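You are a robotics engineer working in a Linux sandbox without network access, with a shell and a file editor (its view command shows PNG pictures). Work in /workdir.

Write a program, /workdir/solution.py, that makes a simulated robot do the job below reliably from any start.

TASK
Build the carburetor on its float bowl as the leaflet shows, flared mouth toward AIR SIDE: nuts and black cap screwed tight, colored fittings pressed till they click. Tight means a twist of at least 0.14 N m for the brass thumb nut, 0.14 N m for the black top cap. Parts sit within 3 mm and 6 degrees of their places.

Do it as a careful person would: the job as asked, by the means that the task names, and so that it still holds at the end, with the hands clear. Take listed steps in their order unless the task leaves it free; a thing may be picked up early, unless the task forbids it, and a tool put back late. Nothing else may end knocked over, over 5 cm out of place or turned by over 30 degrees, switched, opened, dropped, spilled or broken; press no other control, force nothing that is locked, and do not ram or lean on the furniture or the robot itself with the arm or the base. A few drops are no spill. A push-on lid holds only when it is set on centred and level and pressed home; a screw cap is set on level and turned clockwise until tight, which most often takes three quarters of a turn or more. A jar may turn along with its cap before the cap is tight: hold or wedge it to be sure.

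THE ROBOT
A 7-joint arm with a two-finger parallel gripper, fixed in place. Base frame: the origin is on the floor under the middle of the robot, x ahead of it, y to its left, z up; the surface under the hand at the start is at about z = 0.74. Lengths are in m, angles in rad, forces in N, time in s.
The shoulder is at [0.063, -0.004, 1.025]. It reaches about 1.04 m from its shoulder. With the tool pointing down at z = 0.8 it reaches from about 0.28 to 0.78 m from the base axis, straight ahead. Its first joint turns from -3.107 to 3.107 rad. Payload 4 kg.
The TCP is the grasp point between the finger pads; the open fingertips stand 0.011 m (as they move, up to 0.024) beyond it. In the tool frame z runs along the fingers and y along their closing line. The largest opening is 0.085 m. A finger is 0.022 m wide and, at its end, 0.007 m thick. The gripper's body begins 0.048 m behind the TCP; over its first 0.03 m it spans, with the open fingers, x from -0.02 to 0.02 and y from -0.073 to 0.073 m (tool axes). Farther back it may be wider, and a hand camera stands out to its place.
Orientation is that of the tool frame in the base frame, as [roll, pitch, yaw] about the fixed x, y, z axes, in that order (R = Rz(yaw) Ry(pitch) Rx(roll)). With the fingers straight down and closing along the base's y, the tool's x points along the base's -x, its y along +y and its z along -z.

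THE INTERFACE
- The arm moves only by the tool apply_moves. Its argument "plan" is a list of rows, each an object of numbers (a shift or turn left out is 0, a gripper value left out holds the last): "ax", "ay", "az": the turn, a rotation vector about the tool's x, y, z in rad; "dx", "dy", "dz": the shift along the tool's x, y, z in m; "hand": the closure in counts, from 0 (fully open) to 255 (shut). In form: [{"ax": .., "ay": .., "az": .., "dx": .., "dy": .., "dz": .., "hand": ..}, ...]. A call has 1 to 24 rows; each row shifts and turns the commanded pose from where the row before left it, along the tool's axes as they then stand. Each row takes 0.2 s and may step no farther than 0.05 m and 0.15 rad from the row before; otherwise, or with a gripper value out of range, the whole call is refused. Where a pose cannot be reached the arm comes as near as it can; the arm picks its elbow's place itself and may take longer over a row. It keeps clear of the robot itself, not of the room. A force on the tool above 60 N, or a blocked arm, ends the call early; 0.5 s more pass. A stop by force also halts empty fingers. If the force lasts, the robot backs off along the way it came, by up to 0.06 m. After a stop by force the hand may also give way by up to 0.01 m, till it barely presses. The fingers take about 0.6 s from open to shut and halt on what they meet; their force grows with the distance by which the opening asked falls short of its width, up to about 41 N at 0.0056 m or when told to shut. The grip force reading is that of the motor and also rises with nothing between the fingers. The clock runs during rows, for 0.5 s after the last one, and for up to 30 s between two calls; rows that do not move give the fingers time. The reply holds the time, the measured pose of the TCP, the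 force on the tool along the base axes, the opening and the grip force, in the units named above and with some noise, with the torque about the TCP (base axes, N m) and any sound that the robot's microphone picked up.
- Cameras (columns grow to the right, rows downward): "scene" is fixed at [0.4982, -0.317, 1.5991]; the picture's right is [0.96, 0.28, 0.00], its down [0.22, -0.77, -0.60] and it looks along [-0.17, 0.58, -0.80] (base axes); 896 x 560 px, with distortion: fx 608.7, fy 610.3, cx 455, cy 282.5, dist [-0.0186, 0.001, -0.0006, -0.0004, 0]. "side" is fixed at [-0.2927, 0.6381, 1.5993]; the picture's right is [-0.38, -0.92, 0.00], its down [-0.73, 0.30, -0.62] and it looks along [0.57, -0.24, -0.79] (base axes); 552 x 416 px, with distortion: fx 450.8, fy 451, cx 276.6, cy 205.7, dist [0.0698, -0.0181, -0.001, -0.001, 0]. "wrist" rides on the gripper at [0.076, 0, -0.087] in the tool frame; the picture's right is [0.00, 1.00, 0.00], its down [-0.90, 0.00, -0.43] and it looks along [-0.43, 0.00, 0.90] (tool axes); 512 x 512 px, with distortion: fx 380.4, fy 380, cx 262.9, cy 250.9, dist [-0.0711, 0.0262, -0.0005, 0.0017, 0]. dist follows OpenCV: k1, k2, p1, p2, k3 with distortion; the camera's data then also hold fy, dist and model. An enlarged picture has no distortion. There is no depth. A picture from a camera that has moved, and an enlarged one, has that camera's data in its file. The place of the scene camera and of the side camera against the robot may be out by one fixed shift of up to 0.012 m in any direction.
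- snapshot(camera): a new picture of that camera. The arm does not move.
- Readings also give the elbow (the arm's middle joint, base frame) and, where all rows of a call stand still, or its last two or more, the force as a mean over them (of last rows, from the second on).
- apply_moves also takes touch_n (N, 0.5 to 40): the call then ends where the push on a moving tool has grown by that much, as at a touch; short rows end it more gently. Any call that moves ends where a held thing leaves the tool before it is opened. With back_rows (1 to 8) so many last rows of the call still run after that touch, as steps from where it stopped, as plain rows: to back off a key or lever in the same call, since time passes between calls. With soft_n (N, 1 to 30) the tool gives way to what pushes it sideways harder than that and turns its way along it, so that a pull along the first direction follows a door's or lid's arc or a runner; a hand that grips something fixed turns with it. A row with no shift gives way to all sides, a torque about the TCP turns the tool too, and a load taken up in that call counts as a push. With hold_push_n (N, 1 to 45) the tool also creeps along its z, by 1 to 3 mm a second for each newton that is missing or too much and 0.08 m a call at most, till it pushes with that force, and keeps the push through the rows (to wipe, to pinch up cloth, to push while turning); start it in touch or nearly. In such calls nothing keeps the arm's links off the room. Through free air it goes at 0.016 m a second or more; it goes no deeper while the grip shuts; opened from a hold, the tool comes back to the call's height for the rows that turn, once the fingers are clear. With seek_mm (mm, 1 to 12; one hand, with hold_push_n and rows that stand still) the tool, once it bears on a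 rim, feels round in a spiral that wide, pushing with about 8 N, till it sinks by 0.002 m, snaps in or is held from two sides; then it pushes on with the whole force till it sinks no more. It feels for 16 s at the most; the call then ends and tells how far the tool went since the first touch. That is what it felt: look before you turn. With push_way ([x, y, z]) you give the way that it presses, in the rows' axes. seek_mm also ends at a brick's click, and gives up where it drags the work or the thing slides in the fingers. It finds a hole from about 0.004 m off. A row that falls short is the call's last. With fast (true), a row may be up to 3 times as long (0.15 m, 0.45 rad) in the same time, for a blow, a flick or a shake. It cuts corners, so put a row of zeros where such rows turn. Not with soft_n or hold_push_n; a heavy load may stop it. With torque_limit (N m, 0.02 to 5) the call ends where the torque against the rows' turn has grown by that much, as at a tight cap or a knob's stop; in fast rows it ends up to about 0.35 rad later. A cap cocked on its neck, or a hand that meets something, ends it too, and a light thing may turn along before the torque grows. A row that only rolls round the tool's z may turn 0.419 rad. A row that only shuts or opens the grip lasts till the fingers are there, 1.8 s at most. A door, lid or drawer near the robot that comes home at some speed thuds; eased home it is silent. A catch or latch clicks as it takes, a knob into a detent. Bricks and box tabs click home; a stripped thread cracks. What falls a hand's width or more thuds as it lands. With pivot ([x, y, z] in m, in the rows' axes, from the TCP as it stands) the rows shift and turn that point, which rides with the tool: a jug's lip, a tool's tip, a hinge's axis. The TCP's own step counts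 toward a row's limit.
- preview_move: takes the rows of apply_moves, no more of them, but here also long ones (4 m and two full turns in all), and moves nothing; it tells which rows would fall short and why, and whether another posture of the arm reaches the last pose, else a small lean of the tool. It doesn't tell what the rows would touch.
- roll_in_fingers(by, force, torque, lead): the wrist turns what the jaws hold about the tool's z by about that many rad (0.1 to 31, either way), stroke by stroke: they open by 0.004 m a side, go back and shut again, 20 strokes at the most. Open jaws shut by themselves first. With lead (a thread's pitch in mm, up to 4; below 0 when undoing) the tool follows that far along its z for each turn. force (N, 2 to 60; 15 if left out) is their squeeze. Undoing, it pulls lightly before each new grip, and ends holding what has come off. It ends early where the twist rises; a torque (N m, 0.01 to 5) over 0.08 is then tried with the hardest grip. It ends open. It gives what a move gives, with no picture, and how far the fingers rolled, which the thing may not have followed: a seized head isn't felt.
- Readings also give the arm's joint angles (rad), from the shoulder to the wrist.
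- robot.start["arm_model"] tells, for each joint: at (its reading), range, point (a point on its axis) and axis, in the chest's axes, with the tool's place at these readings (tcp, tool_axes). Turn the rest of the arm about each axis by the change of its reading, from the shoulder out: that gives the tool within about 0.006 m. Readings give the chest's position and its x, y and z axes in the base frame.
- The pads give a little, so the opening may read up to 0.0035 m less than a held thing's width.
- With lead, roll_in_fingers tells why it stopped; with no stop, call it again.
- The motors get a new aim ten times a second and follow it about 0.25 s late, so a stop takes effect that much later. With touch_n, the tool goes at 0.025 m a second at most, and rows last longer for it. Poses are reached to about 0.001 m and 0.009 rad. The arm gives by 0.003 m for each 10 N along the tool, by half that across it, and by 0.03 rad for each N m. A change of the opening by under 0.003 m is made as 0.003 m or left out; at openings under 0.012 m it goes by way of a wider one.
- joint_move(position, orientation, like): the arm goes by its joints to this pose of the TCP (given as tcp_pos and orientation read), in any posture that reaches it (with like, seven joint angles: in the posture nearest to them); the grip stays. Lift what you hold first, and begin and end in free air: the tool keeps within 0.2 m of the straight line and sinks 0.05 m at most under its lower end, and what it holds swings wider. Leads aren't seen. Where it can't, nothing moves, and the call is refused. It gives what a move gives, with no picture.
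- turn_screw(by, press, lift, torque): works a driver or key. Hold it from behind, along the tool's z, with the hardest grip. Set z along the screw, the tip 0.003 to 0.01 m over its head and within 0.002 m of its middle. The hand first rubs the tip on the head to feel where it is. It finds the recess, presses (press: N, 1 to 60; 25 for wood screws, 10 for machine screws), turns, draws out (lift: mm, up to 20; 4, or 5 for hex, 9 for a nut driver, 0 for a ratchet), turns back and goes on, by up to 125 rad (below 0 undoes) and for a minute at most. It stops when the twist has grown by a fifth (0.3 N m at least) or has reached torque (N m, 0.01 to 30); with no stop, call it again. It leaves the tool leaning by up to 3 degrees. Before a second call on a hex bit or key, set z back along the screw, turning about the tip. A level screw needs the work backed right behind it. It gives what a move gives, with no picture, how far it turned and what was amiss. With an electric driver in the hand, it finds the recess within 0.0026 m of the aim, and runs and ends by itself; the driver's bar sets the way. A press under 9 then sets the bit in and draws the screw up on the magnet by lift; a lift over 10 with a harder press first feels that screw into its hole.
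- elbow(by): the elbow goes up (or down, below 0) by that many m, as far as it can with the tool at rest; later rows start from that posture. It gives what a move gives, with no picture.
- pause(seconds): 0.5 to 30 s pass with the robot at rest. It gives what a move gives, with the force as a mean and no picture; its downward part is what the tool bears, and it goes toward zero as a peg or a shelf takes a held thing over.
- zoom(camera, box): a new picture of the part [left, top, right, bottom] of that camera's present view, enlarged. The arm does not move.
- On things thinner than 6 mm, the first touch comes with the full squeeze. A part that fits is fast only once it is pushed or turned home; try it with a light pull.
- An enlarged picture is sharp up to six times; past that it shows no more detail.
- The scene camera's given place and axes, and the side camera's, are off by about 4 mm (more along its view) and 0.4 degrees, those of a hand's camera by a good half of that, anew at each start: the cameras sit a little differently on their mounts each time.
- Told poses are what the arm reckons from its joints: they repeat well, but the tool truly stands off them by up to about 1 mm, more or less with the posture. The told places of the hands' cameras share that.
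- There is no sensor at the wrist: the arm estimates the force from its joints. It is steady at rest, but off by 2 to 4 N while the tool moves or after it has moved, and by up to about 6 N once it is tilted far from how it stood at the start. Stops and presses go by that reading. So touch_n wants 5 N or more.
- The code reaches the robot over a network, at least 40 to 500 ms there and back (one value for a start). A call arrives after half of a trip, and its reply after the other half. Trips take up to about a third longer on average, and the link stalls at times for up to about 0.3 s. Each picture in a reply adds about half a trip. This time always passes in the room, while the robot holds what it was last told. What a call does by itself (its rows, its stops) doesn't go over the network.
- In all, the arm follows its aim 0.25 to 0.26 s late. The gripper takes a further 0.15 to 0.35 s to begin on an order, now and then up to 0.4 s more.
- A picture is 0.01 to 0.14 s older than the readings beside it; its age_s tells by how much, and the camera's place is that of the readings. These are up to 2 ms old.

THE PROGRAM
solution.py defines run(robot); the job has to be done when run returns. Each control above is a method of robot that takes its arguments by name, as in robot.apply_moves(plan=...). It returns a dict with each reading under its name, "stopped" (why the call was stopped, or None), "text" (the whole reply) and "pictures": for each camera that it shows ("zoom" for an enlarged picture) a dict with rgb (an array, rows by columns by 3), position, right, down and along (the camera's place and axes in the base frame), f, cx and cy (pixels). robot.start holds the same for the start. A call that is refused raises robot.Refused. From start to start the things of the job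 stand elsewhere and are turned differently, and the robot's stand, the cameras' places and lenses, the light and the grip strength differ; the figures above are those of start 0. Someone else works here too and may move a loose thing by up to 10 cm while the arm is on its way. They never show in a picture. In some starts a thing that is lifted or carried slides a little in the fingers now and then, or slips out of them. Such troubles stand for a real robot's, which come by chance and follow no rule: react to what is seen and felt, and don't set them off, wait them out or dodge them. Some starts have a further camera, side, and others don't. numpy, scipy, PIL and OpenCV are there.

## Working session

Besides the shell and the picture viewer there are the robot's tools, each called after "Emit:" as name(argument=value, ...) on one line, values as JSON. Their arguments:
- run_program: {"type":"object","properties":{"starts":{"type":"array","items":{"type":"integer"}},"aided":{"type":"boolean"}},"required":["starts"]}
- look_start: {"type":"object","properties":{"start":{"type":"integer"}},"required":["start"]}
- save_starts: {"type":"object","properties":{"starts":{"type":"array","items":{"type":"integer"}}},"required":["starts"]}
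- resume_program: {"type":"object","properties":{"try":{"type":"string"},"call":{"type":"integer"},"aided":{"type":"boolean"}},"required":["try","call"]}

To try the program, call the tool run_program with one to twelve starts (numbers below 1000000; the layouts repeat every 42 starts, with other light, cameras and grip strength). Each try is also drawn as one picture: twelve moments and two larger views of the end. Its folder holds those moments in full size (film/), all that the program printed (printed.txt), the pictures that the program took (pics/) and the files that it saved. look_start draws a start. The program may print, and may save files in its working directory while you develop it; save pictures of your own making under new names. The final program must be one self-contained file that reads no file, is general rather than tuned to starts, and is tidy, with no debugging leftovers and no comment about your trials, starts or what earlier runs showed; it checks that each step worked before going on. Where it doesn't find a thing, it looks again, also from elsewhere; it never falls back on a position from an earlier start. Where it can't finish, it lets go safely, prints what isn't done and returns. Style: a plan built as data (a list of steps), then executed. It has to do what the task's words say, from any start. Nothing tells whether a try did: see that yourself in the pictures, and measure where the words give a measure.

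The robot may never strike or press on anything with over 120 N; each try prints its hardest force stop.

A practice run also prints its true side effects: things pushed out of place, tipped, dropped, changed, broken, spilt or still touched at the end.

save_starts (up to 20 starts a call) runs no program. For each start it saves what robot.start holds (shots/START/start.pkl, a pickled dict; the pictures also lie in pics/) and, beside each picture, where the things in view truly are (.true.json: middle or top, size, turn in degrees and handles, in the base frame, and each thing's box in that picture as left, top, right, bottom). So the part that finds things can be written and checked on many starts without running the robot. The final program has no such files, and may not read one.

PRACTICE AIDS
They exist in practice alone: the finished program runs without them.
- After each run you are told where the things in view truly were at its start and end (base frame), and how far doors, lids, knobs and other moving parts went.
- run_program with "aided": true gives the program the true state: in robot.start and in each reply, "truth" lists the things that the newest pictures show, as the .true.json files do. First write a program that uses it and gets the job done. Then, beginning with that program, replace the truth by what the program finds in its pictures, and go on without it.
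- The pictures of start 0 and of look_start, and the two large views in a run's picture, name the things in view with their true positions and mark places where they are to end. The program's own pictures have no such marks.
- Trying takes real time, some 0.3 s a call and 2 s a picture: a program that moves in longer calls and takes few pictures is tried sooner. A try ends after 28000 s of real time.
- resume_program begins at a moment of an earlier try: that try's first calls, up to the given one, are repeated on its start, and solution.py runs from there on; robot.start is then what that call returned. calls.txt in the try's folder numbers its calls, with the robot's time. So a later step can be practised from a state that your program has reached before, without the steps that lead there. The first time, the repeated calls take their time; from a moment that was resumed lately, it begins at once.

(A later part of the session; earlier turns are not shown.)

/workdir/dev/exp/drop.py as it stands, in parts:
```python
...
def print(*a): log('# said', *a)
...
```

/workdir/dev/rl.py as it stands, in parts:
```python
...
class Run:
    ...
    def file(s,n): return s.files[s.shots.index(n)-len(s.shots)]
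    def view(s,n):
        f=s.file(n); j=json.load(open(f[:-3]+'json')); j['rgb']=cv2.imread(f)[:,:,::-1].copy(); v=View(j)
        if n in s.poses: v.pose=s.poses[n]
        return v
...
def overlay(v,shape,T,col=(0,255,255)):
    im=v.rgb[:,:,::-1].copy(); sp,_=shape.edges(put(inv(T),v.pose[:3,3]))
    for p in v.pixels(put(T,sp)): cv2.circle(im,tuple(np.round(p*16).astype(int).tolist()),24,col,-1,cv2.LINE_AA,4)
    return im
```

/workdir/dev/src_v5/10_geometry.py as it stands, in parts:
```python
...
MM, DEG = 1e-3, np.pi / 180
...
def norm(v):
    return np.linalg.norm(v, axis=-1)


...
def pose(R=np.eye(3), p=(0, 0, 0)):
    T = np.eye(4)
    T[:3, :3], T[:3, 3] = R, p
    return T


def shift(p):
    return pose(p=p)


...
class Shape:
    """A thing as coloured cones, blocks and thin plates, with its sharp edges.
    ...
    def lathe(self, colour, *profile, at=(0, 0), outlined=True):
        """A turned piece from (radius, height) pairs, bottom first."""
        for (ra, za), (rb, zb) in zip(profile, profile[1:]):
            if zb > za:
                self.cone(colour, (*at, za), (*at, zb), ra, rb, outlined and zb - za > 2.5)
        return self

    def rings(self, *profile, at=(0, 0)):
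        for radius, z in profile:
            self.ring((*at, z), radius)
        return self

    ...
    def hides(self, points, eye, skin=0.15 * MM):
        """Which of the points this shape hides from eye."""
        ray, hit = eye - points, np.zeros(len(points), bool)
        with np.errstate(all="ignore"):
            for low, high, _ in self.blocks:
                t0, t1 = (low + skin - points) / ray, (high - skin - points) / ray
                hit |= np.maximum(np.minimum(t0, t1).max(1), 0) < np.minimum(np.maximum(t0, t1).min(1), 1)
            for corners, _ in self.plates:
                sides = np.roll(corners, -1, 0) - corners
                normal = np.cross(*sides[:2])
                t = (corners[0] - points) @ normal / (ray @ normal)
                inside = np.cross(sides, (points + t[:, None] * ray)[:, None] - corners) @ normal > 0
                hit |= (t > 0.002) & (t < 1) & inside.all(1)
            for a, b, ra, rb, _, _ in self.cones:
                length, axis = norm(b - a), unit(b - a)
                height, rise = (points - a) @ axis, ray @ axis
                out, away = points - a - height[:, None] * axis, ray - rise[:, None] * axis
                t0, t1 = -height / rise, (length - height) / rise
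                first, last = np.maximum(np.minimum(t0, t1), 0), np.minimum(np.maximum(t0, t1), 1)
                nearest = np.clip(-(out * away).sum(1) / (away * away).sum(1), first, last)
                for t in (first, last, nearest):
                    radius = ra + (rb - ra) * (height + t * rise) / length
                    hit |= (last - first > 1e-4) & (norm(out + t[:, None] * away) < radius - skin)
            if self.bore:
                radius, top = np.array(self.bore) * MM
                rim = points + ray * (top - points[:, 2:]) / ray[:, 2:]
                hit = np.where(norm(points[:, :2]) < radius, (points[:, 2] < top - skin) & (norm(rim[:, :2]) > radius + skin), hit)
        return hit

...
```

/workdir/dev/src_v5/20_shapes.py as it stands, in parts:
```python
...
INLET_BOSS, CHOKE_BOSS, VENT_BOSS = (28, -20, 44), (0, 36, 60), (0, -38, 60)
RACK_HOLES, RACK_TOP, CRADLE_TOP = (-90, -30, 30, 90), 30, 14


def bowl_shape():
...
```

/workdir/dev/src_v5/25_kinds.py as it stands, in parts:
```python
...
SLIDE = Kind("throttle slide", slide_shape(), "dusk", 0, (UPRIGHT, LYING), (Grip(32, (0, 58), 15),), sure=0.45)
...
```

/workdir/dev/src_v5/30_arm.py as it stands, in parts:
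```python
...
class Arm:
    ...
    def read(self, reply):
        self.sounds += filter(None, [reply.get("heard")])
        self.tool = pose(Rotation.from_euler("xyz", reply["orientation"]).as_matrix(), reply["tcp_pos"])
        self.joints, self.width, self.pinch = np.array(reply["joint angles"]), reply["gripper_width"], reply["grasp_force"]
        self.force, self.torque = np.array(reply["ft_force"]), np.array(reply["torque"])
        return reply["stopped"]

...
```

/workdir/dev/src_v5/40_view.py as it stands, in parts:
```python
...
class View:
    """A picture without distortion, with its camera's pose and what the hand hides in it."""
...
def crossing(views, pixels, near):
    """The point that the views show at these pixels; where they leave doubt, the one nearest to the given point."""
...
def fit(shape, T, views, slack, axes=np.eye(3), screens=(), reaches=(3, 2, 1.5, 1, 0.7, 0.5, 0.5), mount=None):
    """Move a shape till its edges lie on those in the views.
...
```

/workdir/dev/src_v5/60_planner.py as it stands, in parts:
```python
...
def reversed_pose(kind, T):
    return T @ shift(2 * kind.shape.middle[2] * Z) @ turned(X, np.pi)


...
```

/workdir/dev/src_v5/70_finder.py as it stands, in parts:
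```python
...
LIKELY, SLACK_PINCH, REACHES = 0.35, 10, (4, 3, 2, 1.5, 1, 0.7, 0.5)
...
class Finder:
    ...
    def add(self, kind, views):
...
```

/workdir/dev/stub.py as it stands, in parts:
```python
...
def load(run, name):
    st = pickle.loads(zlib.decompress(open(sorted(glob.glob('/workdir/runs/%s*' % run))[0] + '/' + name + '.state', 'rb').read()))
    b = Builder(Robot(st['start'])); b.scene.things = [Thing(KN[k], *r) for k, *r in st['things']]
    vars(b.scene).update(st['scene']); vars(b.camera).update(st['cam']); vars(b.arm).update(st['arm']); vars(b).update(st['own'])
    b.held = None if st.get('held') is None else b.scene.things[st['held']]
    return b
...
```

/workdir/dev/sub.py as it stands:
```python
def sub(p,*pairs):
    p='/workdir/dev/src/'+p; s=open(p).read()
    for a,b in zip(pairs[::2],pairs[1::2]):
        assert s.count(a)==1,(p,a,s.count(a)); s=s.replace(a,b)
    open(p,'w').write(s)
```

```bash
cd /workdir; cat dev/dbg.py dev/rl.py; cat dev/x_fling.py; grep -h -A3 "examine throttle" runs/062_*/log.txt | cut -c1-220 | head -40; grep -h -A1 "examine throttle" runs/0[4-6]*/log.txt | grep grasp | sed 's/.*grasp//' | sort | uniq -c | sort -rn | head -20
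```

```text
# ======== development harness
import pickle, base64, zlib, traceback, os, time
np.set_printoptions(precision=1, suppress=True, linewidth=200)
LOG = open('log.txt', 'w')
import builtins
def log(*a): builtins.print(*a, file=LOG, flush=True)
KN = {k.name: k for k in list(globals().values()) if isinstance(k, Kind)}
SN = {id(k.shape): k.name.split()[-1] if k is not CAP else 'topcap' for k in KN.values()}
class Tap:
    def __init__(s, robot, start=None, n=0): s.r = robot; s.start = start or robot.start; s.Refused = robot.Refused; s.n = n; s.truth = []; s.pics = 0
    def __getattr__(s, name):
        def call(**kw):
            t0 = time.time()
            try: r = getattr(s.r, name)(**kw)
            except s.Refused as e: log('  - %s REFUSED %s' % (name, str(e)[:150]), np.array(kw.get('like', [])), BB.arm.joints); raise
            s.n += 1; w = WALL.setdefault(name, [0, 0, 0]); w[0] += 1; w[1] += time.time() - t0; w[2] += len(r.get('pictures') or ())
            if r.get('truth'): s.truth = r['truth']
            if name in ('zoom', 'snapshot'): return r
            o = {k: v for k, v in kw.items() if k not in ('plan', 'position', 'orientation', 'like')}
            if 'plan' in kw: o['n'] = len(kw['plan']); o.update({'hand': kw['plan'][0]['hand']} if 'hand' in kw['plan'][0] else {})
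            extra = {k: v for k, v in r.items() if k not in KNOWN and not k.startswith('stopped')}
            log('  %d %s %s z=%.1f F=%s tz=%.3f w=%.1f g=%.0f %s %s' % (s.n, name[:5], o, (r['tcp_pos'][2] - .74) * 1000, np.array(r['ft_force']), r['torque'][2], r['gripper_width'] * 1000, r['grasp_force'], (r['stopped'] or '').replace('the force on the tool changed by as much as was asked','TOUCH').split('; the commanded')[0][:140], extra or ''))
            return r
        return call
KNOWN = {'stopped', 'text', 'time', 'tcp_pos', 'orientation', 'ft_force', 'torque', 'gripper_width', 'grasp_force', 'joint angles', 'elbow', 'pictures', 'truth', 'chest position', 'chest axes', 'mean force', "joints allow a turn about the tool's z of"}
_fit, _look, _spot = fit, Camera.look, Scene.spot
FITS = []; WALL = {}; T0 = time.time()
def look(self, *a, **k):
    v = _look(self, *a, **k); v.n = TAP.n; v.truth = TAP.truth; return v
Camera.look = look
def fit(shape, T, views, *a, **k):
    R, m = _fit(shape, T, views, *a, **k)
    FITS.append((TAP.n, SN.get(id(shape)), T, R, float(m), [(getattr(v, 'n', -1), v.pose) for v in views])); return R, m
import re
Finder.note = lambda self, *w: log('#', re.sub(r'np.float\d+\(([^)]*)\)', r'\1', ' '.join('%.2f' % x if isinstance(x, (float, np.floating)) else str(x) for x in w)))
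def save(b, name):
    st = dict(n=TAP.n, held=b.held and b.scene.things.index(b.held), things=[(t.kind.name, t.pose, t.score, t.loose) for t in b.scene.things], scene={k: v for k, v in vars(b.scene).items() if k not in ('things', 'fallen')},
              cam={k: v for k, v in vars(b.camera).items() if k not in ('arm', 'first')}, arm={k: v for k, v in vars(b.arm).items() if k not in ('robot', 'reply')},
              own={k: v for k, v in vars(b).items() if k not in ('robot', 'arm', 'scene', 'camera', 'planner', 'held') and isinstance(v, (int, float, str, np.ndarray, np.floating, type(None)))},
              start={k: ({c: {q: (x[:, :, :] * 0 if q == 'rgb' else x) for q, x in p.items()} for c, p in v.items()} if k == 'pictures' else v) for k, v in TAP.start.items() if k != 'truth'})
    open(name + '.state', 'wb').write(zlib.compress(pickle.dumps(st)))
def tell(b, kind):
    B = b.scene.the(BOWL).pose
    for t in TAP.truth:
        if t['name'].split()[-1] == kind.name.split()[-1] and norm(np.array(t['centre']) - B[:3, 3]) < .2:
            log('# truth', t['name'], put(inv(B), t['centre'])[:2] / MM, 'z', [round((z - .74) * 1000) for z in t['foot_top_z']], 'tilt', t['tilt'], *(['yaw %.1f' % ((t['yaw'] - heading_of(B[:3, 0]) / DEG + 90) % 180 - 90)] if kind.sides else ['yaw %.0f bowl %.0f' % (t['yaw'], heading_of(B[:3, 0]) / DEG)] if kind in (NUT, CAP) else []))
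_do, _survey = Builder.do, Builder.survey
def do(self, step, *a, **k):
    n = PLAN.index(step)
    if n < FIRST or n in SKIP: return
    log('==', n, step.name, 'call', TAP.n, 'cpu %.0f' % time.process_time(), 'wall %.0f' % (time.time() - T0)); save(self, 'step%02d' % n)
    if n > LAST: raise SystemError('end of test')
    try: return _do(self, step, *a, **k)
    finally: tell(self, step.kind)
def survey(self):
    global BB; BB = self
    if not STATE:
        _survey(self); B = inv(self.scene.the(BOWL).pose)
        log('error', self.camera.error * 1000, 'table %.4f' % self.scene.table, 'clutter', len(self.scene.clutter))
        for t in self.scene.things: log('thing', t.kind.name, '%.2f' % t.score, put(B, t.middle) / MM, 'up %.1f' % t.pose[2, 2], '%.0f' % (heading_of((B @ t.pose)[:3, 0]) / DEG))
        return
    st = ST; self.scene.things = [Thing(KN[k], *r) for k, *r in st['things']]
    vars(self.scene).update(st['scene']); vars(self.camera).update(st['cam']); vars(self.arm).update(st['arm']); vars(self).update(st['own'])
    self.held = None if st.get('held') is None else self.scene.things[st['held']]
    if 'experiment' in globals(): experiment(self); raise SystemError
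Builder.do, Builder.survey = do, survey
_mh = Builder.measure_hold
def measure_hold(self, view):
    _mh(self, view); p = self.held
    c = [t for t in view.truth if t['name'].split()[-1] == p.kind.name.split()[-1] and norm(np.array(t['centre']) - p.middle) < .04]
    if c:
        m = (p.corners.min(0) + p.corners.max(0)) / 2; e = (m - c[0]['centre']) / MM
        log('#   err', e, 'tilt %.0f/%.0f' % (between(p.pose[:3, 2], Z) / DEG, c[0]['tilt']), '!!' if norm(e) > 2.5 else '')
Builder.measure_hold = measure_hold
_br = Builder.bear_round
def bear_round(self, seat, *a):
    r = _br(self, seat, *a); log('# bear_round', r); return r
Builder.bear_round = bear_round
_line_up = Builder.line_up
def line_up(self, place):
    r = _line_up(self, place); self.seat_ = r[0]; save(self, 'line%d' % TAP.n); return r
Builder.line_up = line_up
_run = run
def run(robot):
    global TAP, ST
    ST = pickle.loads(zlib.decompress(base64.b64decode(STATE))) if STATE else None
    TAP = Tap(robot, ST and ST['start'], ST['n'] if ST else 0)
    try: _run(TAP)
    except SystemError: pass
    except Exception: log(traceback.format_exc()); print(traceback.format_exc()[-300:])
    pickle.dump(FITS, open('fits.pkl', 'wb')); log('cpu %.0f' % time.process_time(), 'calls', TAP.n, 'wall %.0f' % (time.time() - T0), {k: np.round(v) for k, v in WALL.items()})
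"load a run: views by Tap number"
import glob,pickle,json,zlib,numpy as np,cv2,os,re
exec(''.join(open(f).read() for f in sorted(glob.glob('/workdir/dev/src/*.py'))))
np.set_printoptions(precision=2,suppress=True,linewidth=200)
KN = {k.name: k for k in list(globals().values()) if isinstance(k, Kind)}
class Run:
    def __init__(s,name):
        s.dir=sorted(glob.glob('/workdir/runs/%s*'%name))[0]; s.fits=pickle.load(open(s.dir+'/fits.pkl','rb'))
        s.js={f:json.load(open(f)) for f in glob.glob(s.dir+'/pics/*.json') if 'true' not in f and ('zoom' in f or 'wrist' in f)}
        s.poses={n:P for f in s.fits for n,P in f[5]}
        calls=[l.split() for l in open(s.dir+'/calls.txt') if l[0].isdigit()]
        txt=open(s.dir+'/log.txt').read(); logged={int(x) for x in re.findall(r'^  (\d+) ',txt,re.M)}; last=int(re.findall(r'calls (\d+)',txt)[-1])
        s.shots=[n for n in range(min(logged),last+1) if n not in logged]
        s.files=sorted(glob.glob(s.dir+'/pics/*.png'),key=lambda f:int(os.path.basename(f).split('_')[0]))
        s.files=[f for f in s.files if not os.path.basename(f).startswith('000')]; s.files=s.files[-len(s.shots):]
    def file(s,n): return s.files[s.shots.index(n)-len(s.shots)]
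    def view(s,n):
        f=s.file(n); j=json.load(open(f[:-3]+'json')); j['rgb']=cv2.imread(f)[:,:,::-1].copy(); v=View(j)
        if n in s.poses: v.pose=s.poses[n]
        return v
    def state(s,name): return pickle.loads(zlib.decompress(open(s.dir+'/'+name+'.state','rb').read()))
def overlay(v,shape,T,col=(0,255,255)):
    im=v.rgb[:,:,::-1].copy(); sp,_=shape.edges(put(inv(T),v.pose[:3,3]))
    for p in v.pixels(put(T,sp)): cv2.circle(im,tuple(np.round(p*16).astype(int).tolist()),24,col,-1,cv2.LINE_AA,4)
    return im
def fling(self):
    rng = np.random.default_rng(int(self.scene.table * 1e7) % 1000)
    gone = set()
    for rnd in range(3):
        for n, stepno in enumerate((7, 4, 13, 11, 9, 8)):
            step = PLAN[stepno]; kind = step.kind
            if kind in gone: continue
            speed = (0.3, 0.08, 0.0)[(rnd + n) % 3]
            try:
                part = self.find(kind, None)
                lying = Place(np.array([raised(part.pose, 0.1)]))
                move = self.planner.grasp(part, [lying]) or self.planner.next_move(part, step)
                self.pick(part, move[0])
                spot = self.planner.free_spots(part, 0.55)[0]
                mid = level(self.heading) * 0.52
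                way = unit(np.cross(Z, spot)) * np.sign(np.cross(spot, mid)[2])
                R = spin(Z, self.arm.outward(spot) - self.arm.outward(self.arm.aim[:3, 3])) @ self.arm.aim[:3, :3]
                T = pose(R, spot + 0.18 * Z - way * speed * 0.2 * 4)
                self.travel(T)
                d = R.T @ way * min(speed * 0.2, 0.06)
                rows = [dict(dx=d[0], dy=d[1], dz=d[2]) for _ in range(6)]
                rows[2]['hand'] = max(0, round(255 * (1 - (self.grip + 0.015) / WIDEST)))
                self.arm.read(self.robot.apply_moves(plan=[{k: float(v) if k != 'hand' else v for k, v in r.items()} for r in rows], fast=True))
                self.arm.aim = self.arm.tool; self.arm.opening = self.grip + 0.015; self.held = None
                self.robot.pause(seconds=6)
                tr = [t for cam in self.robot.start['pictures'] if cam != 'wrist' for t in self.robot.snapshot(camera=cam).get('truth', [])]
                name = kind.name.split()[-1]
                others = [t.middle for t in self.scene.others(part) if t.kind is kind]
                c = [np.array(t['centre']) for t in tr if t['name'].split()[-1] == name and t['name'].split()[-2] == kind.name.split()[-2] and all(norm(np.array(t['centre']) - o) > 0.02 for o in others)]
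                log('FLING', kind.name, 'speed', speed, 'up %.1f' % part.pose[2, 2], 'went', '%.2f z %.3f' % (norm((c[0] - spot)[:2]), c[0][2]) if c else 'unseen')
                self.scene.fallen.add(kind)
                if c and c[0][2] > 0.7: part.pose = shift(c[0] - put(kind.rests[0], kind.shape.middle)) @ kind.rests[0]; part.score = 0.5
                else: part.score = 0
            except (Trouble, TypeError, self.robot.Refused) as e:
                log('FLING', kind.name, 'trouble', e); gone.add(kind); self.free_hand()
    raise SystemError
_plain_survey = Builder.survey
def _fling_survey(self):
    _plain_survey(self); fling(self)
Builder.survey = _fling_survey
# examine throttle slide [(0.57, 0.84, 1.0), (0.56, 0.83, 1.0), (0.02, 0.19, 0.0), (0.01, 0.16, 0.0)] 0.57 0.84
# grasp (0, 0, 41.5, 0, 0) 0
  736 apply {'n': 1, 'hand': 126} z=124.0 F=[ 1.2 -0.2  0.5] tz=0.100 w=43.2 g=0  
  737 joint {} z=129.1 F=[ 1.2  0.7 -0.3] tz=0.110 w=43.2 g=0  
--
# examine throttle slide [(0.6, 0.81, 1.0), (0.59, 0.8, 1.0), (0.02, 0.1, 0.0), (0.02, 0.07, 0.0)] 0.60 0.81
# grasp (0, 0, 41.5, 0, 0) 0
  745 apply {'n': 1, 'hand': 126} z=130.8 F=[-2.2 -1.4  1.2] tz=-0.010 w=43.3 g=0  
  746 joint {} z=128.6 F=[-2.5 -0.5  0.9] tz=0.150 w=43.3 g=0  
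--
# examine throttle slide [(0.61, 0.82, 1.0), (0.62, 0.82, 1.0), (0.06, 0.21, 0.0), (0.05, 0.18, 0.0)] 0.62 0.82
# grasp (0, 0, 41.5, 0, 0) 0
  808 apply {'n': 1, 'hand': 126} z=124.8 F=[ 1.1  1.2 -2.5] tz=-0.090 w=42.8 g=0  
  809 joint {} z=128.2 F=[ 1.9  1.1 -1.6] tz=-0.090 w=42.8 g=0  
--
# examine throttle slide [(0.0, 0.08, 1.0), (0.0, 0.1, 1.0), (0.0, 0.09, 0.0), (0.0, 0.11, -0.0)] 0.00 0.10
  819 joint {} z=153.0 F=[-1.   2.1 -1.8] tz=-0.190 w=42.8 g=0  
  821 joint {} z=147.9 F=[-0.7  0.8  0. ] tz=-0.160 w=42.8 g=0  
  823 joint {} z=147.8 F=[ 0.3  0.1 -2.2] tz=-0.120 w=42.8 g=0  
--
# examine throttle slide [(0.81, 0.87, 1.0), (0.81, 0.87, 1.0), (0.05, 0.17, 0.0), (0.05, 0.17, -0.0)] 0.81 0.87
# grasp (0, 0, 41.5, 0, 0) 0
  834 apply {'n': 1, 'hand': 126} z=124.5 F=[ 0.8  1.  -0.6] tz=-0.110 w=42.8 g=0  
  835 joint {} z=129.4 F=[-0.2 -0.2 -1.2] tz=-0.190 w=42.8 g=0  
--
# examine throttle slide [(0.75, 0.94, 1.0), (0.75, 0.95, 1.0), (0.04, 0.15, 0.0), (0.05, 0.16, -0.0)] 0.75 0.95
# grasp (0, 0, 41.5, 0, 0) 0
  826 apply {'n': 1, 'hand': 126} z=130.5 F=[-1.9  0.4 -2. ] tz=0.070 w=43.5 g=0  
  827 joint {} z=128.6 F=[-1.7  0.8 -0.3] tz=0.030 w=43.5 g=0  
--
# examine throttle slide [(0.6, 0.84, 1.0), (0.61, 0.85, 1.0), (0.02, 0.17, -0.0), (0.01, 0.14, 0.0)] 0.61 0.85
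# grasp (0, 0, 41.5, 0, 0) 0
  1011 apply {'n': 1, 'hand': 126} z=124.3 F=[ 0.  -0.9  0.9] tz=-0.050 w=43.6 g=0  
  1012 joint {} z=129.6 F=[ 0.7 -0.6 -0.8] tz=0.020 w=43.6 g=0  
--
# examine throttle slide [(0.63, 0.89, 1.0), (0.62, 0.89, 1.0), (0.05, 0.14, -0.0), (0.02, 0.1, -0.0)] 0.63 0.89
# grasp (0, 0, 41.5, 0, 0) 0
  854 apply {'n': 1, 'hand': 126} z=128.3 F=[0.6 0.6 0.8] tz=0.050 w=43.5 g=0  
  855 joint {} z=128.9 F=[ 0.2 -0.1  0.6] tz=0.050 w=43.5 g=0  
--
     31  (32, 0, 47.5, 0, 0) 0
     26  (0, 0, 41.5, 0, 0) 0
      2  (32, 90, 53.5, 2.5, 0) 0
      2  (32, -15, 47.5, 0, 0) 0
      1  (32, 75, 26.5, 2.5, 0) 0
      1  (32, 15, 47.5, 0, 0) 0
      1  (32, -60, 22.0, 0, 0) 0
      1  (32, -30, 47.5, 0, 0) 0
      1  (0, -30, 41.5, 0, 0) 0
      1  (0, -15, 41.5, 0, 0) 0
```

```bash
cd /workdir; cat > dev/cup.py <<'E'
exec(open('/workdir/dev/rl.py').read())
data=[]
for d in sorted(glob.glob('/workdir/runs/0[3-6]*')):
    if not os.path.exists(d+'/fits.pkl') or not os.path.exists(d+'/log.txt'): continue
    try: R=Run(os.path.basename(d)+'')
    except Exception as e: continue
    if R.dir!=d: continue
    seen=set()
    for n,name,T0,T,m,vs in R.fits:
        if name=='slide' and len(vs)==2 and m>0.55 and T[2,2]>0.99 and abs(T[2,3]-0.74)<0.005 and n not in seen:
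            seen.add(n)
            try: views=[R.view(k) for k,_ in vs]
            except Exception: continue
            if not all('zoom' in R.file(k) for k,_ in vs): continue
            if max(norm(v.pose[:3,3]-v.told[:3,3]) for v in views)>0.01: continue
            data.append((os.path.basename(d),n,T,m,[(R.file(k),v.pose) for (k,_),v in zip(vs,views)]))
print(len(data)); pickle.dump(data,open('/workdir/dev/cup.pkl','wb'))
E
time python3 dev/cup.py; python3 - <<'E'
import json
for n in (1050,1052,1066,1068,1086): print({k:v for k,v in json.load(open('/workdir/runs/066_start222/pics/%d_zoom.json'%n)).items() if k in('position','along','f','cx','cy')})
E
```

```text
102
{'position': [0.298, 0.5247, 0.9625], 'along': [0.1998, -0.381, -0.9027], 'f': 1222.5, 'cx': 269.0, 'cy': 271.8}
{'position': [0.3993, 0.3224, 0.94], 'along': [-0.2786, 0.5314, -0.8], 'f': 1223.2, 'cx': 265.7, 'cy': 265.3}
{'position': [0.2455, 0.4456, 0.9625], 'along': [0.4261, -0.0184, -0.9045], 'f': 1103.0, 'cx': 257.5, 'cy': 274.6}
{'position': [0.4718, 0.4326, 0.9386], 'along': [-0.6044, 0.0244, -0.7963], 'f': 1102.4, 'cx': 254.5, 'cy': 280.5}
{'position': [0.4016, 0.4685, 0.9488], 'along': [-0.3755, -0.2066, -0.9035], 'f': 1230.6, 'cx': 267.4, 'cy': 276.7}
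real	0m17.711s
user	0m4.305s
sys	0m0.713s
```

```bash
cd /workdir; cat > dev/cup2.py <<'E'
exec(open('/workdir/dev/rl.py').read())
def V(f,P=None):
    j=json.load(open(f[:-3]+'json')); j['rgb']=cv2.imread(f)[:,:,::-1].copy(); v=View(j)
    if P is not None: v.pose=P
    return v
CUP=Shape().rings((12.9,58)); HOLE=Shape().rings((2,58)); TUBE=Shape().lathe("mirror",(15.9,0),(15.9,58)).rings((15.9,58),(15.9,0))
def ev(T,views):
    return [fit(S,T,views,(0.2,0.2,0.2,0,0,0),reaches=(1,0.7,0.5))[1] for S in (CUP,HOLE)]+[fit(CUP,T,[v],(0.2,0.2,0.2,0,0,0),reaches=(1,0.7,0.5))[1] for v in views]
ups=[]
for d,n,T,m,vs in pickle.load(open('dev/cup.pkl','rb')):
    views=[V(*x) for x in vs]; ups.append((d,n,m,ev(T,views)))
for u in sorted(ups,key=lambda u:u[3][0])[:14]: print(u[0],u[1],round(u[2],2),np.array(u[3]))
print(np.percentile([u[3][0] for u in ups],[5,25,50,75,95]), np.percentile([u[3][1] for u in ups],[5,25,50,75,95]))
ns=[1050,1052,1054,1056,1058,1066,1068,1070,1072,1074,1080,1082,1084,1086,1090,1092,1094]
vs={n:V('runs/066_start222/pics/%d_zoom.png'%n) for n in ns}
p=crossing([vs[1050],vs[1052]],[vs[1050].size/2,vs[1052].size/2],np.array([.35,.43,.77])); print(p)
T0=shift((p[0],p[1],.74))
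for a,b in zip(ns,ns[1:]):
    views=[vs[a],vs[b]]
    T,m=fit(SLIDE.shape,T0,views,(4,4,0.4,0,0,0),reaches=REACHES)
    U,mu=fit(SLIDE.shape,reversed_pose(SLIDE,T0),views,(4,4,0.4,0,0,0),reaches=REACHES)
    print(a,b,round(m,2),np.array(ev(T,views)),'|',round(mu,2),np.array(ev(reversed_pose(SLIDE,U),views)), (T[:3,3]-T0[:3,3])*1000)
E
python3 dev/cup2.py
```

```text
Traceback (most recent call last):
  File "/workdir/dev/cup2.py", line 11, in <module>
    views=[V(*x) for x in vs]; ups.append((d,n,m,ev(T,views)))
                                                 ~~^^^^^^^^^
  File "/workdir/dev/cup2.py", line 8, in ev
    return [fit(S,T,views,(0.2,0.2,0.2,0,0,0),reaches=(1,0.7,0.5))[1] for S in (CUP,HOLE)]+[fit(CUP,T,[v],(0.2,0.2,0.2,0,0,0),reaches=(1,0.7,0.5))[1] for v in views]
            ~~~^^^^^^^^^^^^^^^^^^^^^^^^^^^^^^^^^^^^^^^^^^^^^^^^^^^
  File "<string>", line 789, in fit
  File "<string>", line 230, in middle
  File "<string>", line 215, in corners
ValueError: need at least one array to concatenate
```

```bash
cd /workdir; sed -i 's/^CUP=.*/B=lambda: Shape().lathe("mirror",(15.9,0),(15.9,58),outlined=False); CUP=B().rings((12.9,58)); HOLE=B().rings((2,58))/' dev/cup2.py; python3 dev/cup2.py
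```

```text
048_start141 886 0.57 [0.23 0.94 0.19 0.19]
056_start173 780 0.85 [0.48 0.57 0.47 0.51]
062_start209 744 0.81 [0.48 0.6  0.43 0.53]
030_start12 840 0.78 [0.48 0.45 0.46 0.48]
031_start56 720 0.8 [0.5  0.41 0.5  0.51]
056_start180 838 0.85 [0.5  0.53 0.52 0.47]
030_start27 682 0.87 [0.51 0.54 0.57 0.47]
046_start126 812 0.73 [0.51 0.58 0.63 0.5 ]
032_start60 736 0.84 [0.51 0.36 0.52 0.54]
031_start63 859 0.79 [0.52 0.68 0.57 0.48]
056_start183 804 0.85 [0.52 0.66 0.6  0.53]
056_start172 789 0.8 [0.52 0.7  0.6  0.45]
061_start201 1181 0.87 [0.53 0.47 0.58 0.53]
031_start61 687 0.87 [0.53 0.5  0.52 0.55]
[0.5  0.56 0.62 0.74 0.85] [0.46 0.55 0.61 0.68 0.78]
[0.34 0.44 0.76]
1050 1052 0.17 [0.23 0.11 0.32 0.18] | 0.13 [0.19 0.1  0.26 0.12] [-0.02 -0.33 -0.21]
1052 1054 0.26 [0.29 0.18 0.24 0.29] | 0.29 [0.29 0.17 0.26 0.26] [-0.38 -2.32 -0.07]
1054 1056 0.16 [0.23 0.11 0.14 0.32] | 0.17 [0.18 0.16 0.11 0.08] [-0.12  0.15 -0.25]
1056 1058 0.26 [0.34 0.09 0.32 0.34] | 0.23 [0.27 0.2  0.26 0.26] [ 1.26  0.48 -0.44]
1058 1066 0.25 [0.29 0.09 0.26 0.26] | 0.26 [0.1  0.19 0.19 0.  ] [ 0.85  0.33 -0.41]
1066 1068 0.2 [0.18 0.06 0.24 0.13] | 0.28 [0.05 0.5  0.   0.11] [ 0.1   0.06 -0.16]
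1068 1070 0.33 [0.27 0.19 0.29 0.12] | 0.29 [0.27 0.15 0.19 0.37] [ 1.53 -2.69 -0.02]
1070 1072 0.26 [0.27 0.08 0.23 0.29] | 0.25 [0.09 0.34 0.2  0.  ] [ 0.16  0.4  -0.24]
1072 1074 0.27 [0.3  0.12 0.32 0.29] | 0.23 [0.3  0.13 0.32 0.29] [ 0.68  0.67 -0.38]
1074 1080 0.17 [0.2  0.26 0.11 0.27] | 0.17 [0.19 0.22 0.11 0.23] [ 0.09 -1.24 -0.35]
1080 1082 0.19 [0.21 0.26 0.22 0.16] | 0.16 [0.23 0.32 0.24 0.16] [-0.12 -0.69 -0.41]
1082 1084 0.19 [0.25 0.11 0.19 0.29] | 0.19 [0.32 0.12 0.26 0.24] [ 1.49 -0.95 -0.55]
1084 1086 0.3 [0.29 0.23 0.29 0.21] | 0.29 [0.27 0.26 0.24 0.23] [ 1.85 -1.65 -0.08]
1086 1090 0.29 [0.35 0.15 0.34 0.29] | 0.26 [0.23 0.12 0.23 0.  ] [ 0.58  0.25 -0.21]
1090 1092 0.22 [0.19 0.06 0.13 0.08] | 0.29 [0.04 0.5  0.   0.08] [-0.31  0.23 -0.02]
1092 1094 0.17 [0.25 0.15 0.34 0.18] | 0.15 [0.24 0.16 0.16 0.34] [ 1.67 -1.41 -0.42]
```

```bash
cd /workdir; cat > dev/cup3.py <<'E'
exec(open('/workdir/dev/cup2.py').read().split('ups=[]')[0])
ns=[1050,1052,1066,1068,1086,1098]
vs={n:V('runs/066_start222/pics/%d_zoom.png'%n) for n in ns}
p=crossing([vs[1050],vs[1052]],[vs[1050].size/2,vs[1052].size/2],np.array([.35,.43,.77])); print(p*1000)
T0=shift((p[0],p[1],.74))
views=[vs[1050],vs[1052]]
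U,mu=fit(SLIDE.shape,reversed_pose(SLIDE,T0),views,(4,4,3,0,0,0),reaches=(8,6,4,3,2,1.5,1,.7,.5)); print(mu,(U-reversed_pose(SLIDE,T0))[:3,3]*1000)
out=[cv2.resize(overlay(vs[n],SLIDE.shape,U),(400,400)) for n in ns[:4]]
data=pickle.load(open('dev/cup.pkl','rb'))
o2=[cv2.resize(overlay(V(*x),SLIDE.shape,T),(400,400)) for d,n,T,m,v in data if d in('056_start173','062_start209') for x in v][:4]
cv2.imwrite('dev/a.png',np.vstack([np.hstack(out),np.hstack(o2)]))
E
python3 dev/cup3.py
```

```text
[339.21 440.93 760.02]
0.19086637 [-0.86 -0.85 -4.02]
```

View /workdir/dev/a.png

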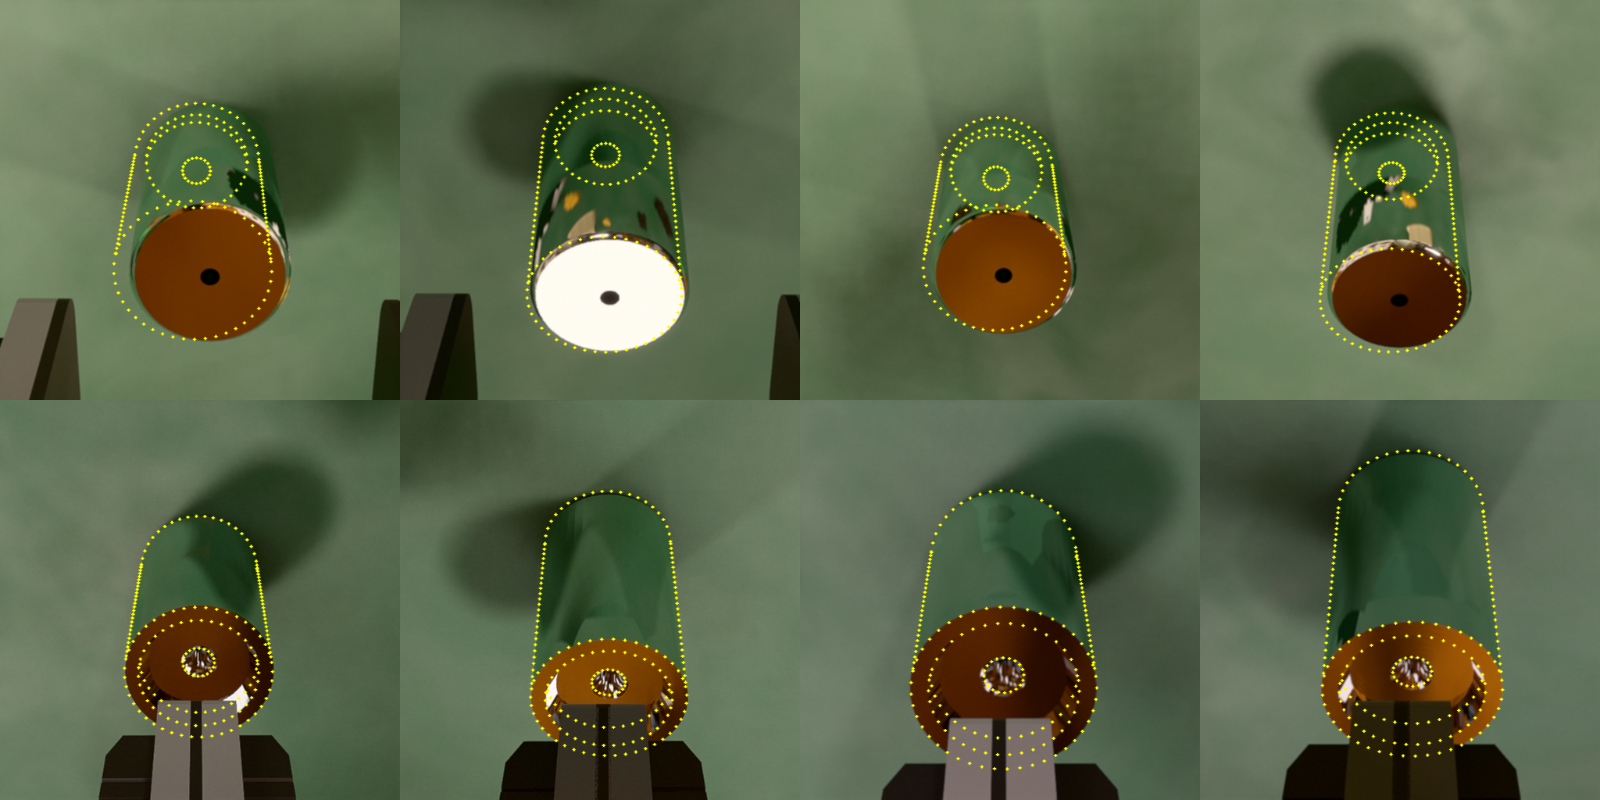

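```bash
cd /workdir; python3 - <<'E'
import sys; sys.path.insert(0,'dev')
from sub import sub
sub('20_shapes.py','            if self.bore:\n','            if self.bore and eye[2] > self.bore[1] * MM:\n')
E
grep -n "def slide_shape" -A4 dev/src/*.py
cat > dev/cup4.py <<'E'
exec(open('/workdir/dev/cup2.py').read().split('ups=[]')[0])
ns=[1050,1052,1054,1056,1058,1066,1068,1070,1072,1074,1080,1082,1084,1086,1090,1092,1094]
vs={n:V('runs/066_start222/pics/%d_zoom.png'%n) for n in ns}
S=Shape((12.9,58)).lathe("mirror",(14.9,0),(15.9,1),(15.9,57)).lathe("dusk",(15.9,57),(15.9,58)).rings((2,0),(14.9,0),(15.9,58),(12.9,58),(12.9,52.5),(3.5,52.5))
U=reversed_pose(SLIDE,shift((.339,.441,.74))); mount=np.zeros(6)
for _ in range(2): U,mu=fit(S,U,list(vs.values()),(4,4,3,0,0,0),mount=mount,reaches=np.r_[np.linspace(6,2,10),1.5,1,1,.7,.5,.5])
print(mu,U[:3,3]*1000,mount*1000)
pickle.dump((U,[('runs/066_start222/pics/%d_zoom.png'%n,vs[n].pose) for n in ns]),open('dev/flat.pkl','wb'))
cv2.imwrite('dev/a.png',np.hstack([cv2.resize(overlay(vs[n],S,U),(400,400)) for n in (1050,1052,1068,1086)]))
E
python3 dev/cup4.py
```

```text
dev/src/20_shapes.py:101:def slide_shape():
dev/src/20_shapes.py-102-    s = Shape((12.9, 58)).lathe("mirror", (15.9, 0), (15.9, 57)).lathe("dusk", (15.9, 57), (15.9, 58))
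dev/src/20_shapes.py-103-    return s.rings((2, 0), (15.9, 0), (15.9, 58), (12.9, 58), (12.9, 52.5), (3.5, 52.5))
dev/src/20_shapes.py-104-
dev/src/20_shapes.py-105-
0.57238144 [339.78 439.93 796.38] [-2.24  0.68  3.15 -3.27  0.83  2.58]Traceback (most recent call last):
  File "<stdin>", line 3, in <module>
  File "/workdir/dev/sub.py", line 4, in sub
    assert s.count(a)==1,(p,a,s.count(a)); s=s.replace(a,b)
           ^^^^^^^^^^^^^
AssertionError: ('/workdir/dev/src/20_shapes.py', '            if self.bore:\n', 0)
```

View /workdir/dev/a.png

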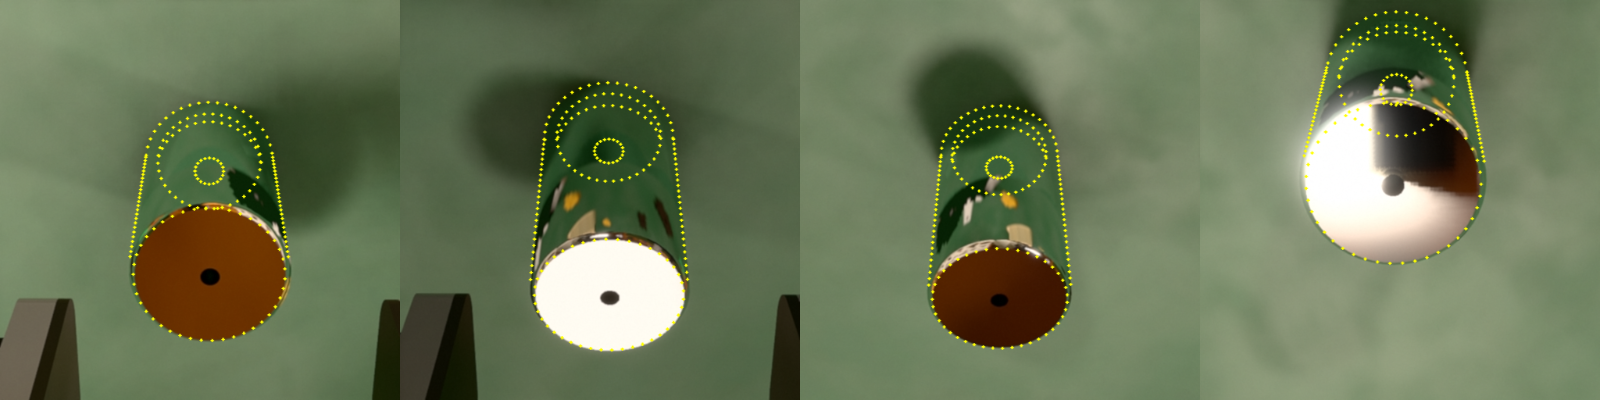

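```bash
cd /workdir; python3 - <<'E'
import sys; sys.path.insert(0,'dev')
from sub import sub
sub('10_geometry.py','            if self.bore:\n','            if self.bore and eye[2] > self.bore[1] * MM:\n')
sub('20_shapes.py','''    s = Shape((12.9, 58)).lathe("mirror", (15.9, 0), (15.9, 57)).lathe("dusk", (15.9, 57), (15.9, 58))
    return s.rings((2, 0), (15.9, 0), (15.9, 58), (12.9, 58), (12.9, 52.5), (3.5, 52.5))
''','''    s = Shape((12.9, 58)).lathe("dusk", (14.9, 0), (14.9, 1)).lathe("mirror", (15.9, 1), (15.9, 57))
    return s.lathe("dusk", (15.9, 57), (15.9, 58)).rings((2, 0), (14.9, 0), (15.9, 1), (15.9, 58), *CUP)


def cup_shape():
    return Shape((12.9, 58)).lathe("mirror", (15.9, 0), (15.9, 58), outlined=False).rings(*CUP)
''', 'RACK_HOLES, RACK_TOP, CRADLE_TOP = (-90, -30, 30, 90), 30, 14\n', 'RACK_HOLES, RACK_TOP, CRADLE_TOP = (-90, -30, 30, 90), 30, 14\nCUP = (12.9, 58), (12.9, 52.5), (3.5, 52.5)  # the edges of the recess in the slide\'s upper end\n')
E
python3 dev/cup4.py
cat > dev/cup5.py <<'E'
exec(open('/workdir/dev/cup2.py').read().split('ups=[]')[0])
C=cup_shape()
def both(T,views):
    out=[]
    for P in (T,reversed_pose(SLIDE,T)):
        P,m=fit(SLIDE.shape,shift((.001,-.001,0))@P,views,(4,4,.4,0,0,0),reaches=REACHES)
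        Q=P if P[2,2]>0 else reversed_pose(SLIDE,P)
        out+=[m,fit(C,Q,views,(.3,.3,.3,0,0,0),reaches=(1,.7,.5))[1],fit(C,Q,views,(1,1,.3,0,0,0),reaches=(2,1.5,1,.7,.5))[1]]
    return out
ups=np.array([both(T,[V(*x) for x in vs]) for d,n,T,m,vs in pickle.load(open('dev/cup.pkl','rb')) if d!='048_start141'])
print(np.percentile(ups,[0,5,25,50,75,100],axis=0))
U,vs=pickle.load(open('dev/flat.pkl','rb')); vs=[V(*x) for x in vs]
T=reversed_pose(SLIDE,U)
fl=np.array([both(T,[a,b]) for a,b in zip(vs,vs[1:])]); print(np.percentile(fl,[0,25,50,75,100],axis=0))
E
python3 dev/cup5.py
```

```text
0.88403106 [339.78 439.93 796.42] [-2.26  0.76  3.07 -2.93  0.89  2.66]Traceback (most recent call last):
  File "/workdir/dev/cup5.py", line 2, in <module>
    C=cup_shape()
  File "<string>", line 372, in cup_shape
TypeError: __main__.Shape.rings() argument after * must be an iterable, not Shape
```

```bash
cd /workdir; sed -i 's/^B=lambda.*//' dev/cup2.py; python3 dev/cup5.py
```

```text
[[0.61 0.49 0.49 0.52 0.47 0.5 ]
 [0.7  0.56 0.55 0.56 0.55 0.56]
 [0.74 0.61 0.61 0.61 0.59 0.61]
 [0.77 0.66 0.66 0.64 0.64 0.66]
 [0.8  0.72 0.72 0.67 0.7  0.73]
 [0.92 0.84 0.84 0.81 0.88 0.89]]
[[0.44 0.   0.05 0.87 0.03 0.03]
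 [0.48 0.03 0.11 0.88 0.04 0.04]
 [0.5  0.06 0.14 0.89 0.05 0.07]
 [0.53 0.07 0.16 0.9  0.08 0.08]
 [0.55 0.14 0.25 0.92 0.15 0.16]]
```

```bash
cd /workdir; cat > dev/cup6.py <<'E'
exec(open('/workdir/dev/cup2.py').read().split('ups=[]')[0])
old=Shape((12.9, 58)).lathe("mirror", (15.9, 0), (15.9, 57)).lathe("dusk", (15.9, 57), (15.9, 58)).rings((2, 0), (15.9, 0), (15.9, 58), *CUP)
s2=Shape((12.9, 58)).lathe("dusk", (14.9, 0), (14.9, 1)).lathe("mirror", (15.9, 1), (15.9, 57)).lathe("dusk", (15.9, 57), (15.9, 58)).rings((2, 0), (14.9, 0), (15.9, 58), *CUP)
s3=Shape((12.9, 58)).lathe("dusk", (15.9, 0), (15.9, 1)).lathe("mirror", (15.9, 1), (15.9, 57)).lathe("dusk", (15.9, 57), (15.9, 58)).rings((2, 0), (15.9, 0.5), (15.9, 58), *CUP)
def both(S,T,views):
    return [fit(S,shift((.001,-.001,0))@P,views,(4,4,.4,0,0,0),reaches=REACHES)[1] for P in (T,reversed_pose(SLIDE,T))]
D=[(T,[V(*x) for x in vs]) for d,n,T,m,vs in pickle.load(open('dev/cup.pkl','rb')) if d!='048_start141']
U,vs=pickle.load(open('dev/flat.pkl','rb')); vs=[V(*x) for x in vs]
for S in (old,SLIDE.shape,s2,s3):
    ups=np.array([both(S,T,v) for T,v in D]); fl=np.array([both(S,reversed_pose(SLIDE,U),[a,b]) for a,b in zip(vs,vs[1:])])
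    print(np.percentile(ups[:,0],[0,5,50]),np.percentile(ups[:,0]-ups[:,1],[0,5,25,50]),np.percentile(fl[:,1],[0,50]),np.percentile(fl[:,1]-fl[:,0],[0,50]))
E
python3 dev/cup6.py
```

```text
[0.6  0.69 0.77] [-0.11 -0.09 -0.06 -0.05] [0.69 0.77] [0.22 0.29]
[0.61 0.7  0.77] [0.07 0.09 0.11 0.13] [0.87 0.89] [0.32 0.39]
[0.59 0.68 0.77] [0.08 0.11 0.14 0.17] [0.85 0.89] [0.28 0.41]
[0.61 0.7  0.77] [-0.18 -0.14 -0.12 -0.09] [0.81 0.86] [0.3  0.36]
```

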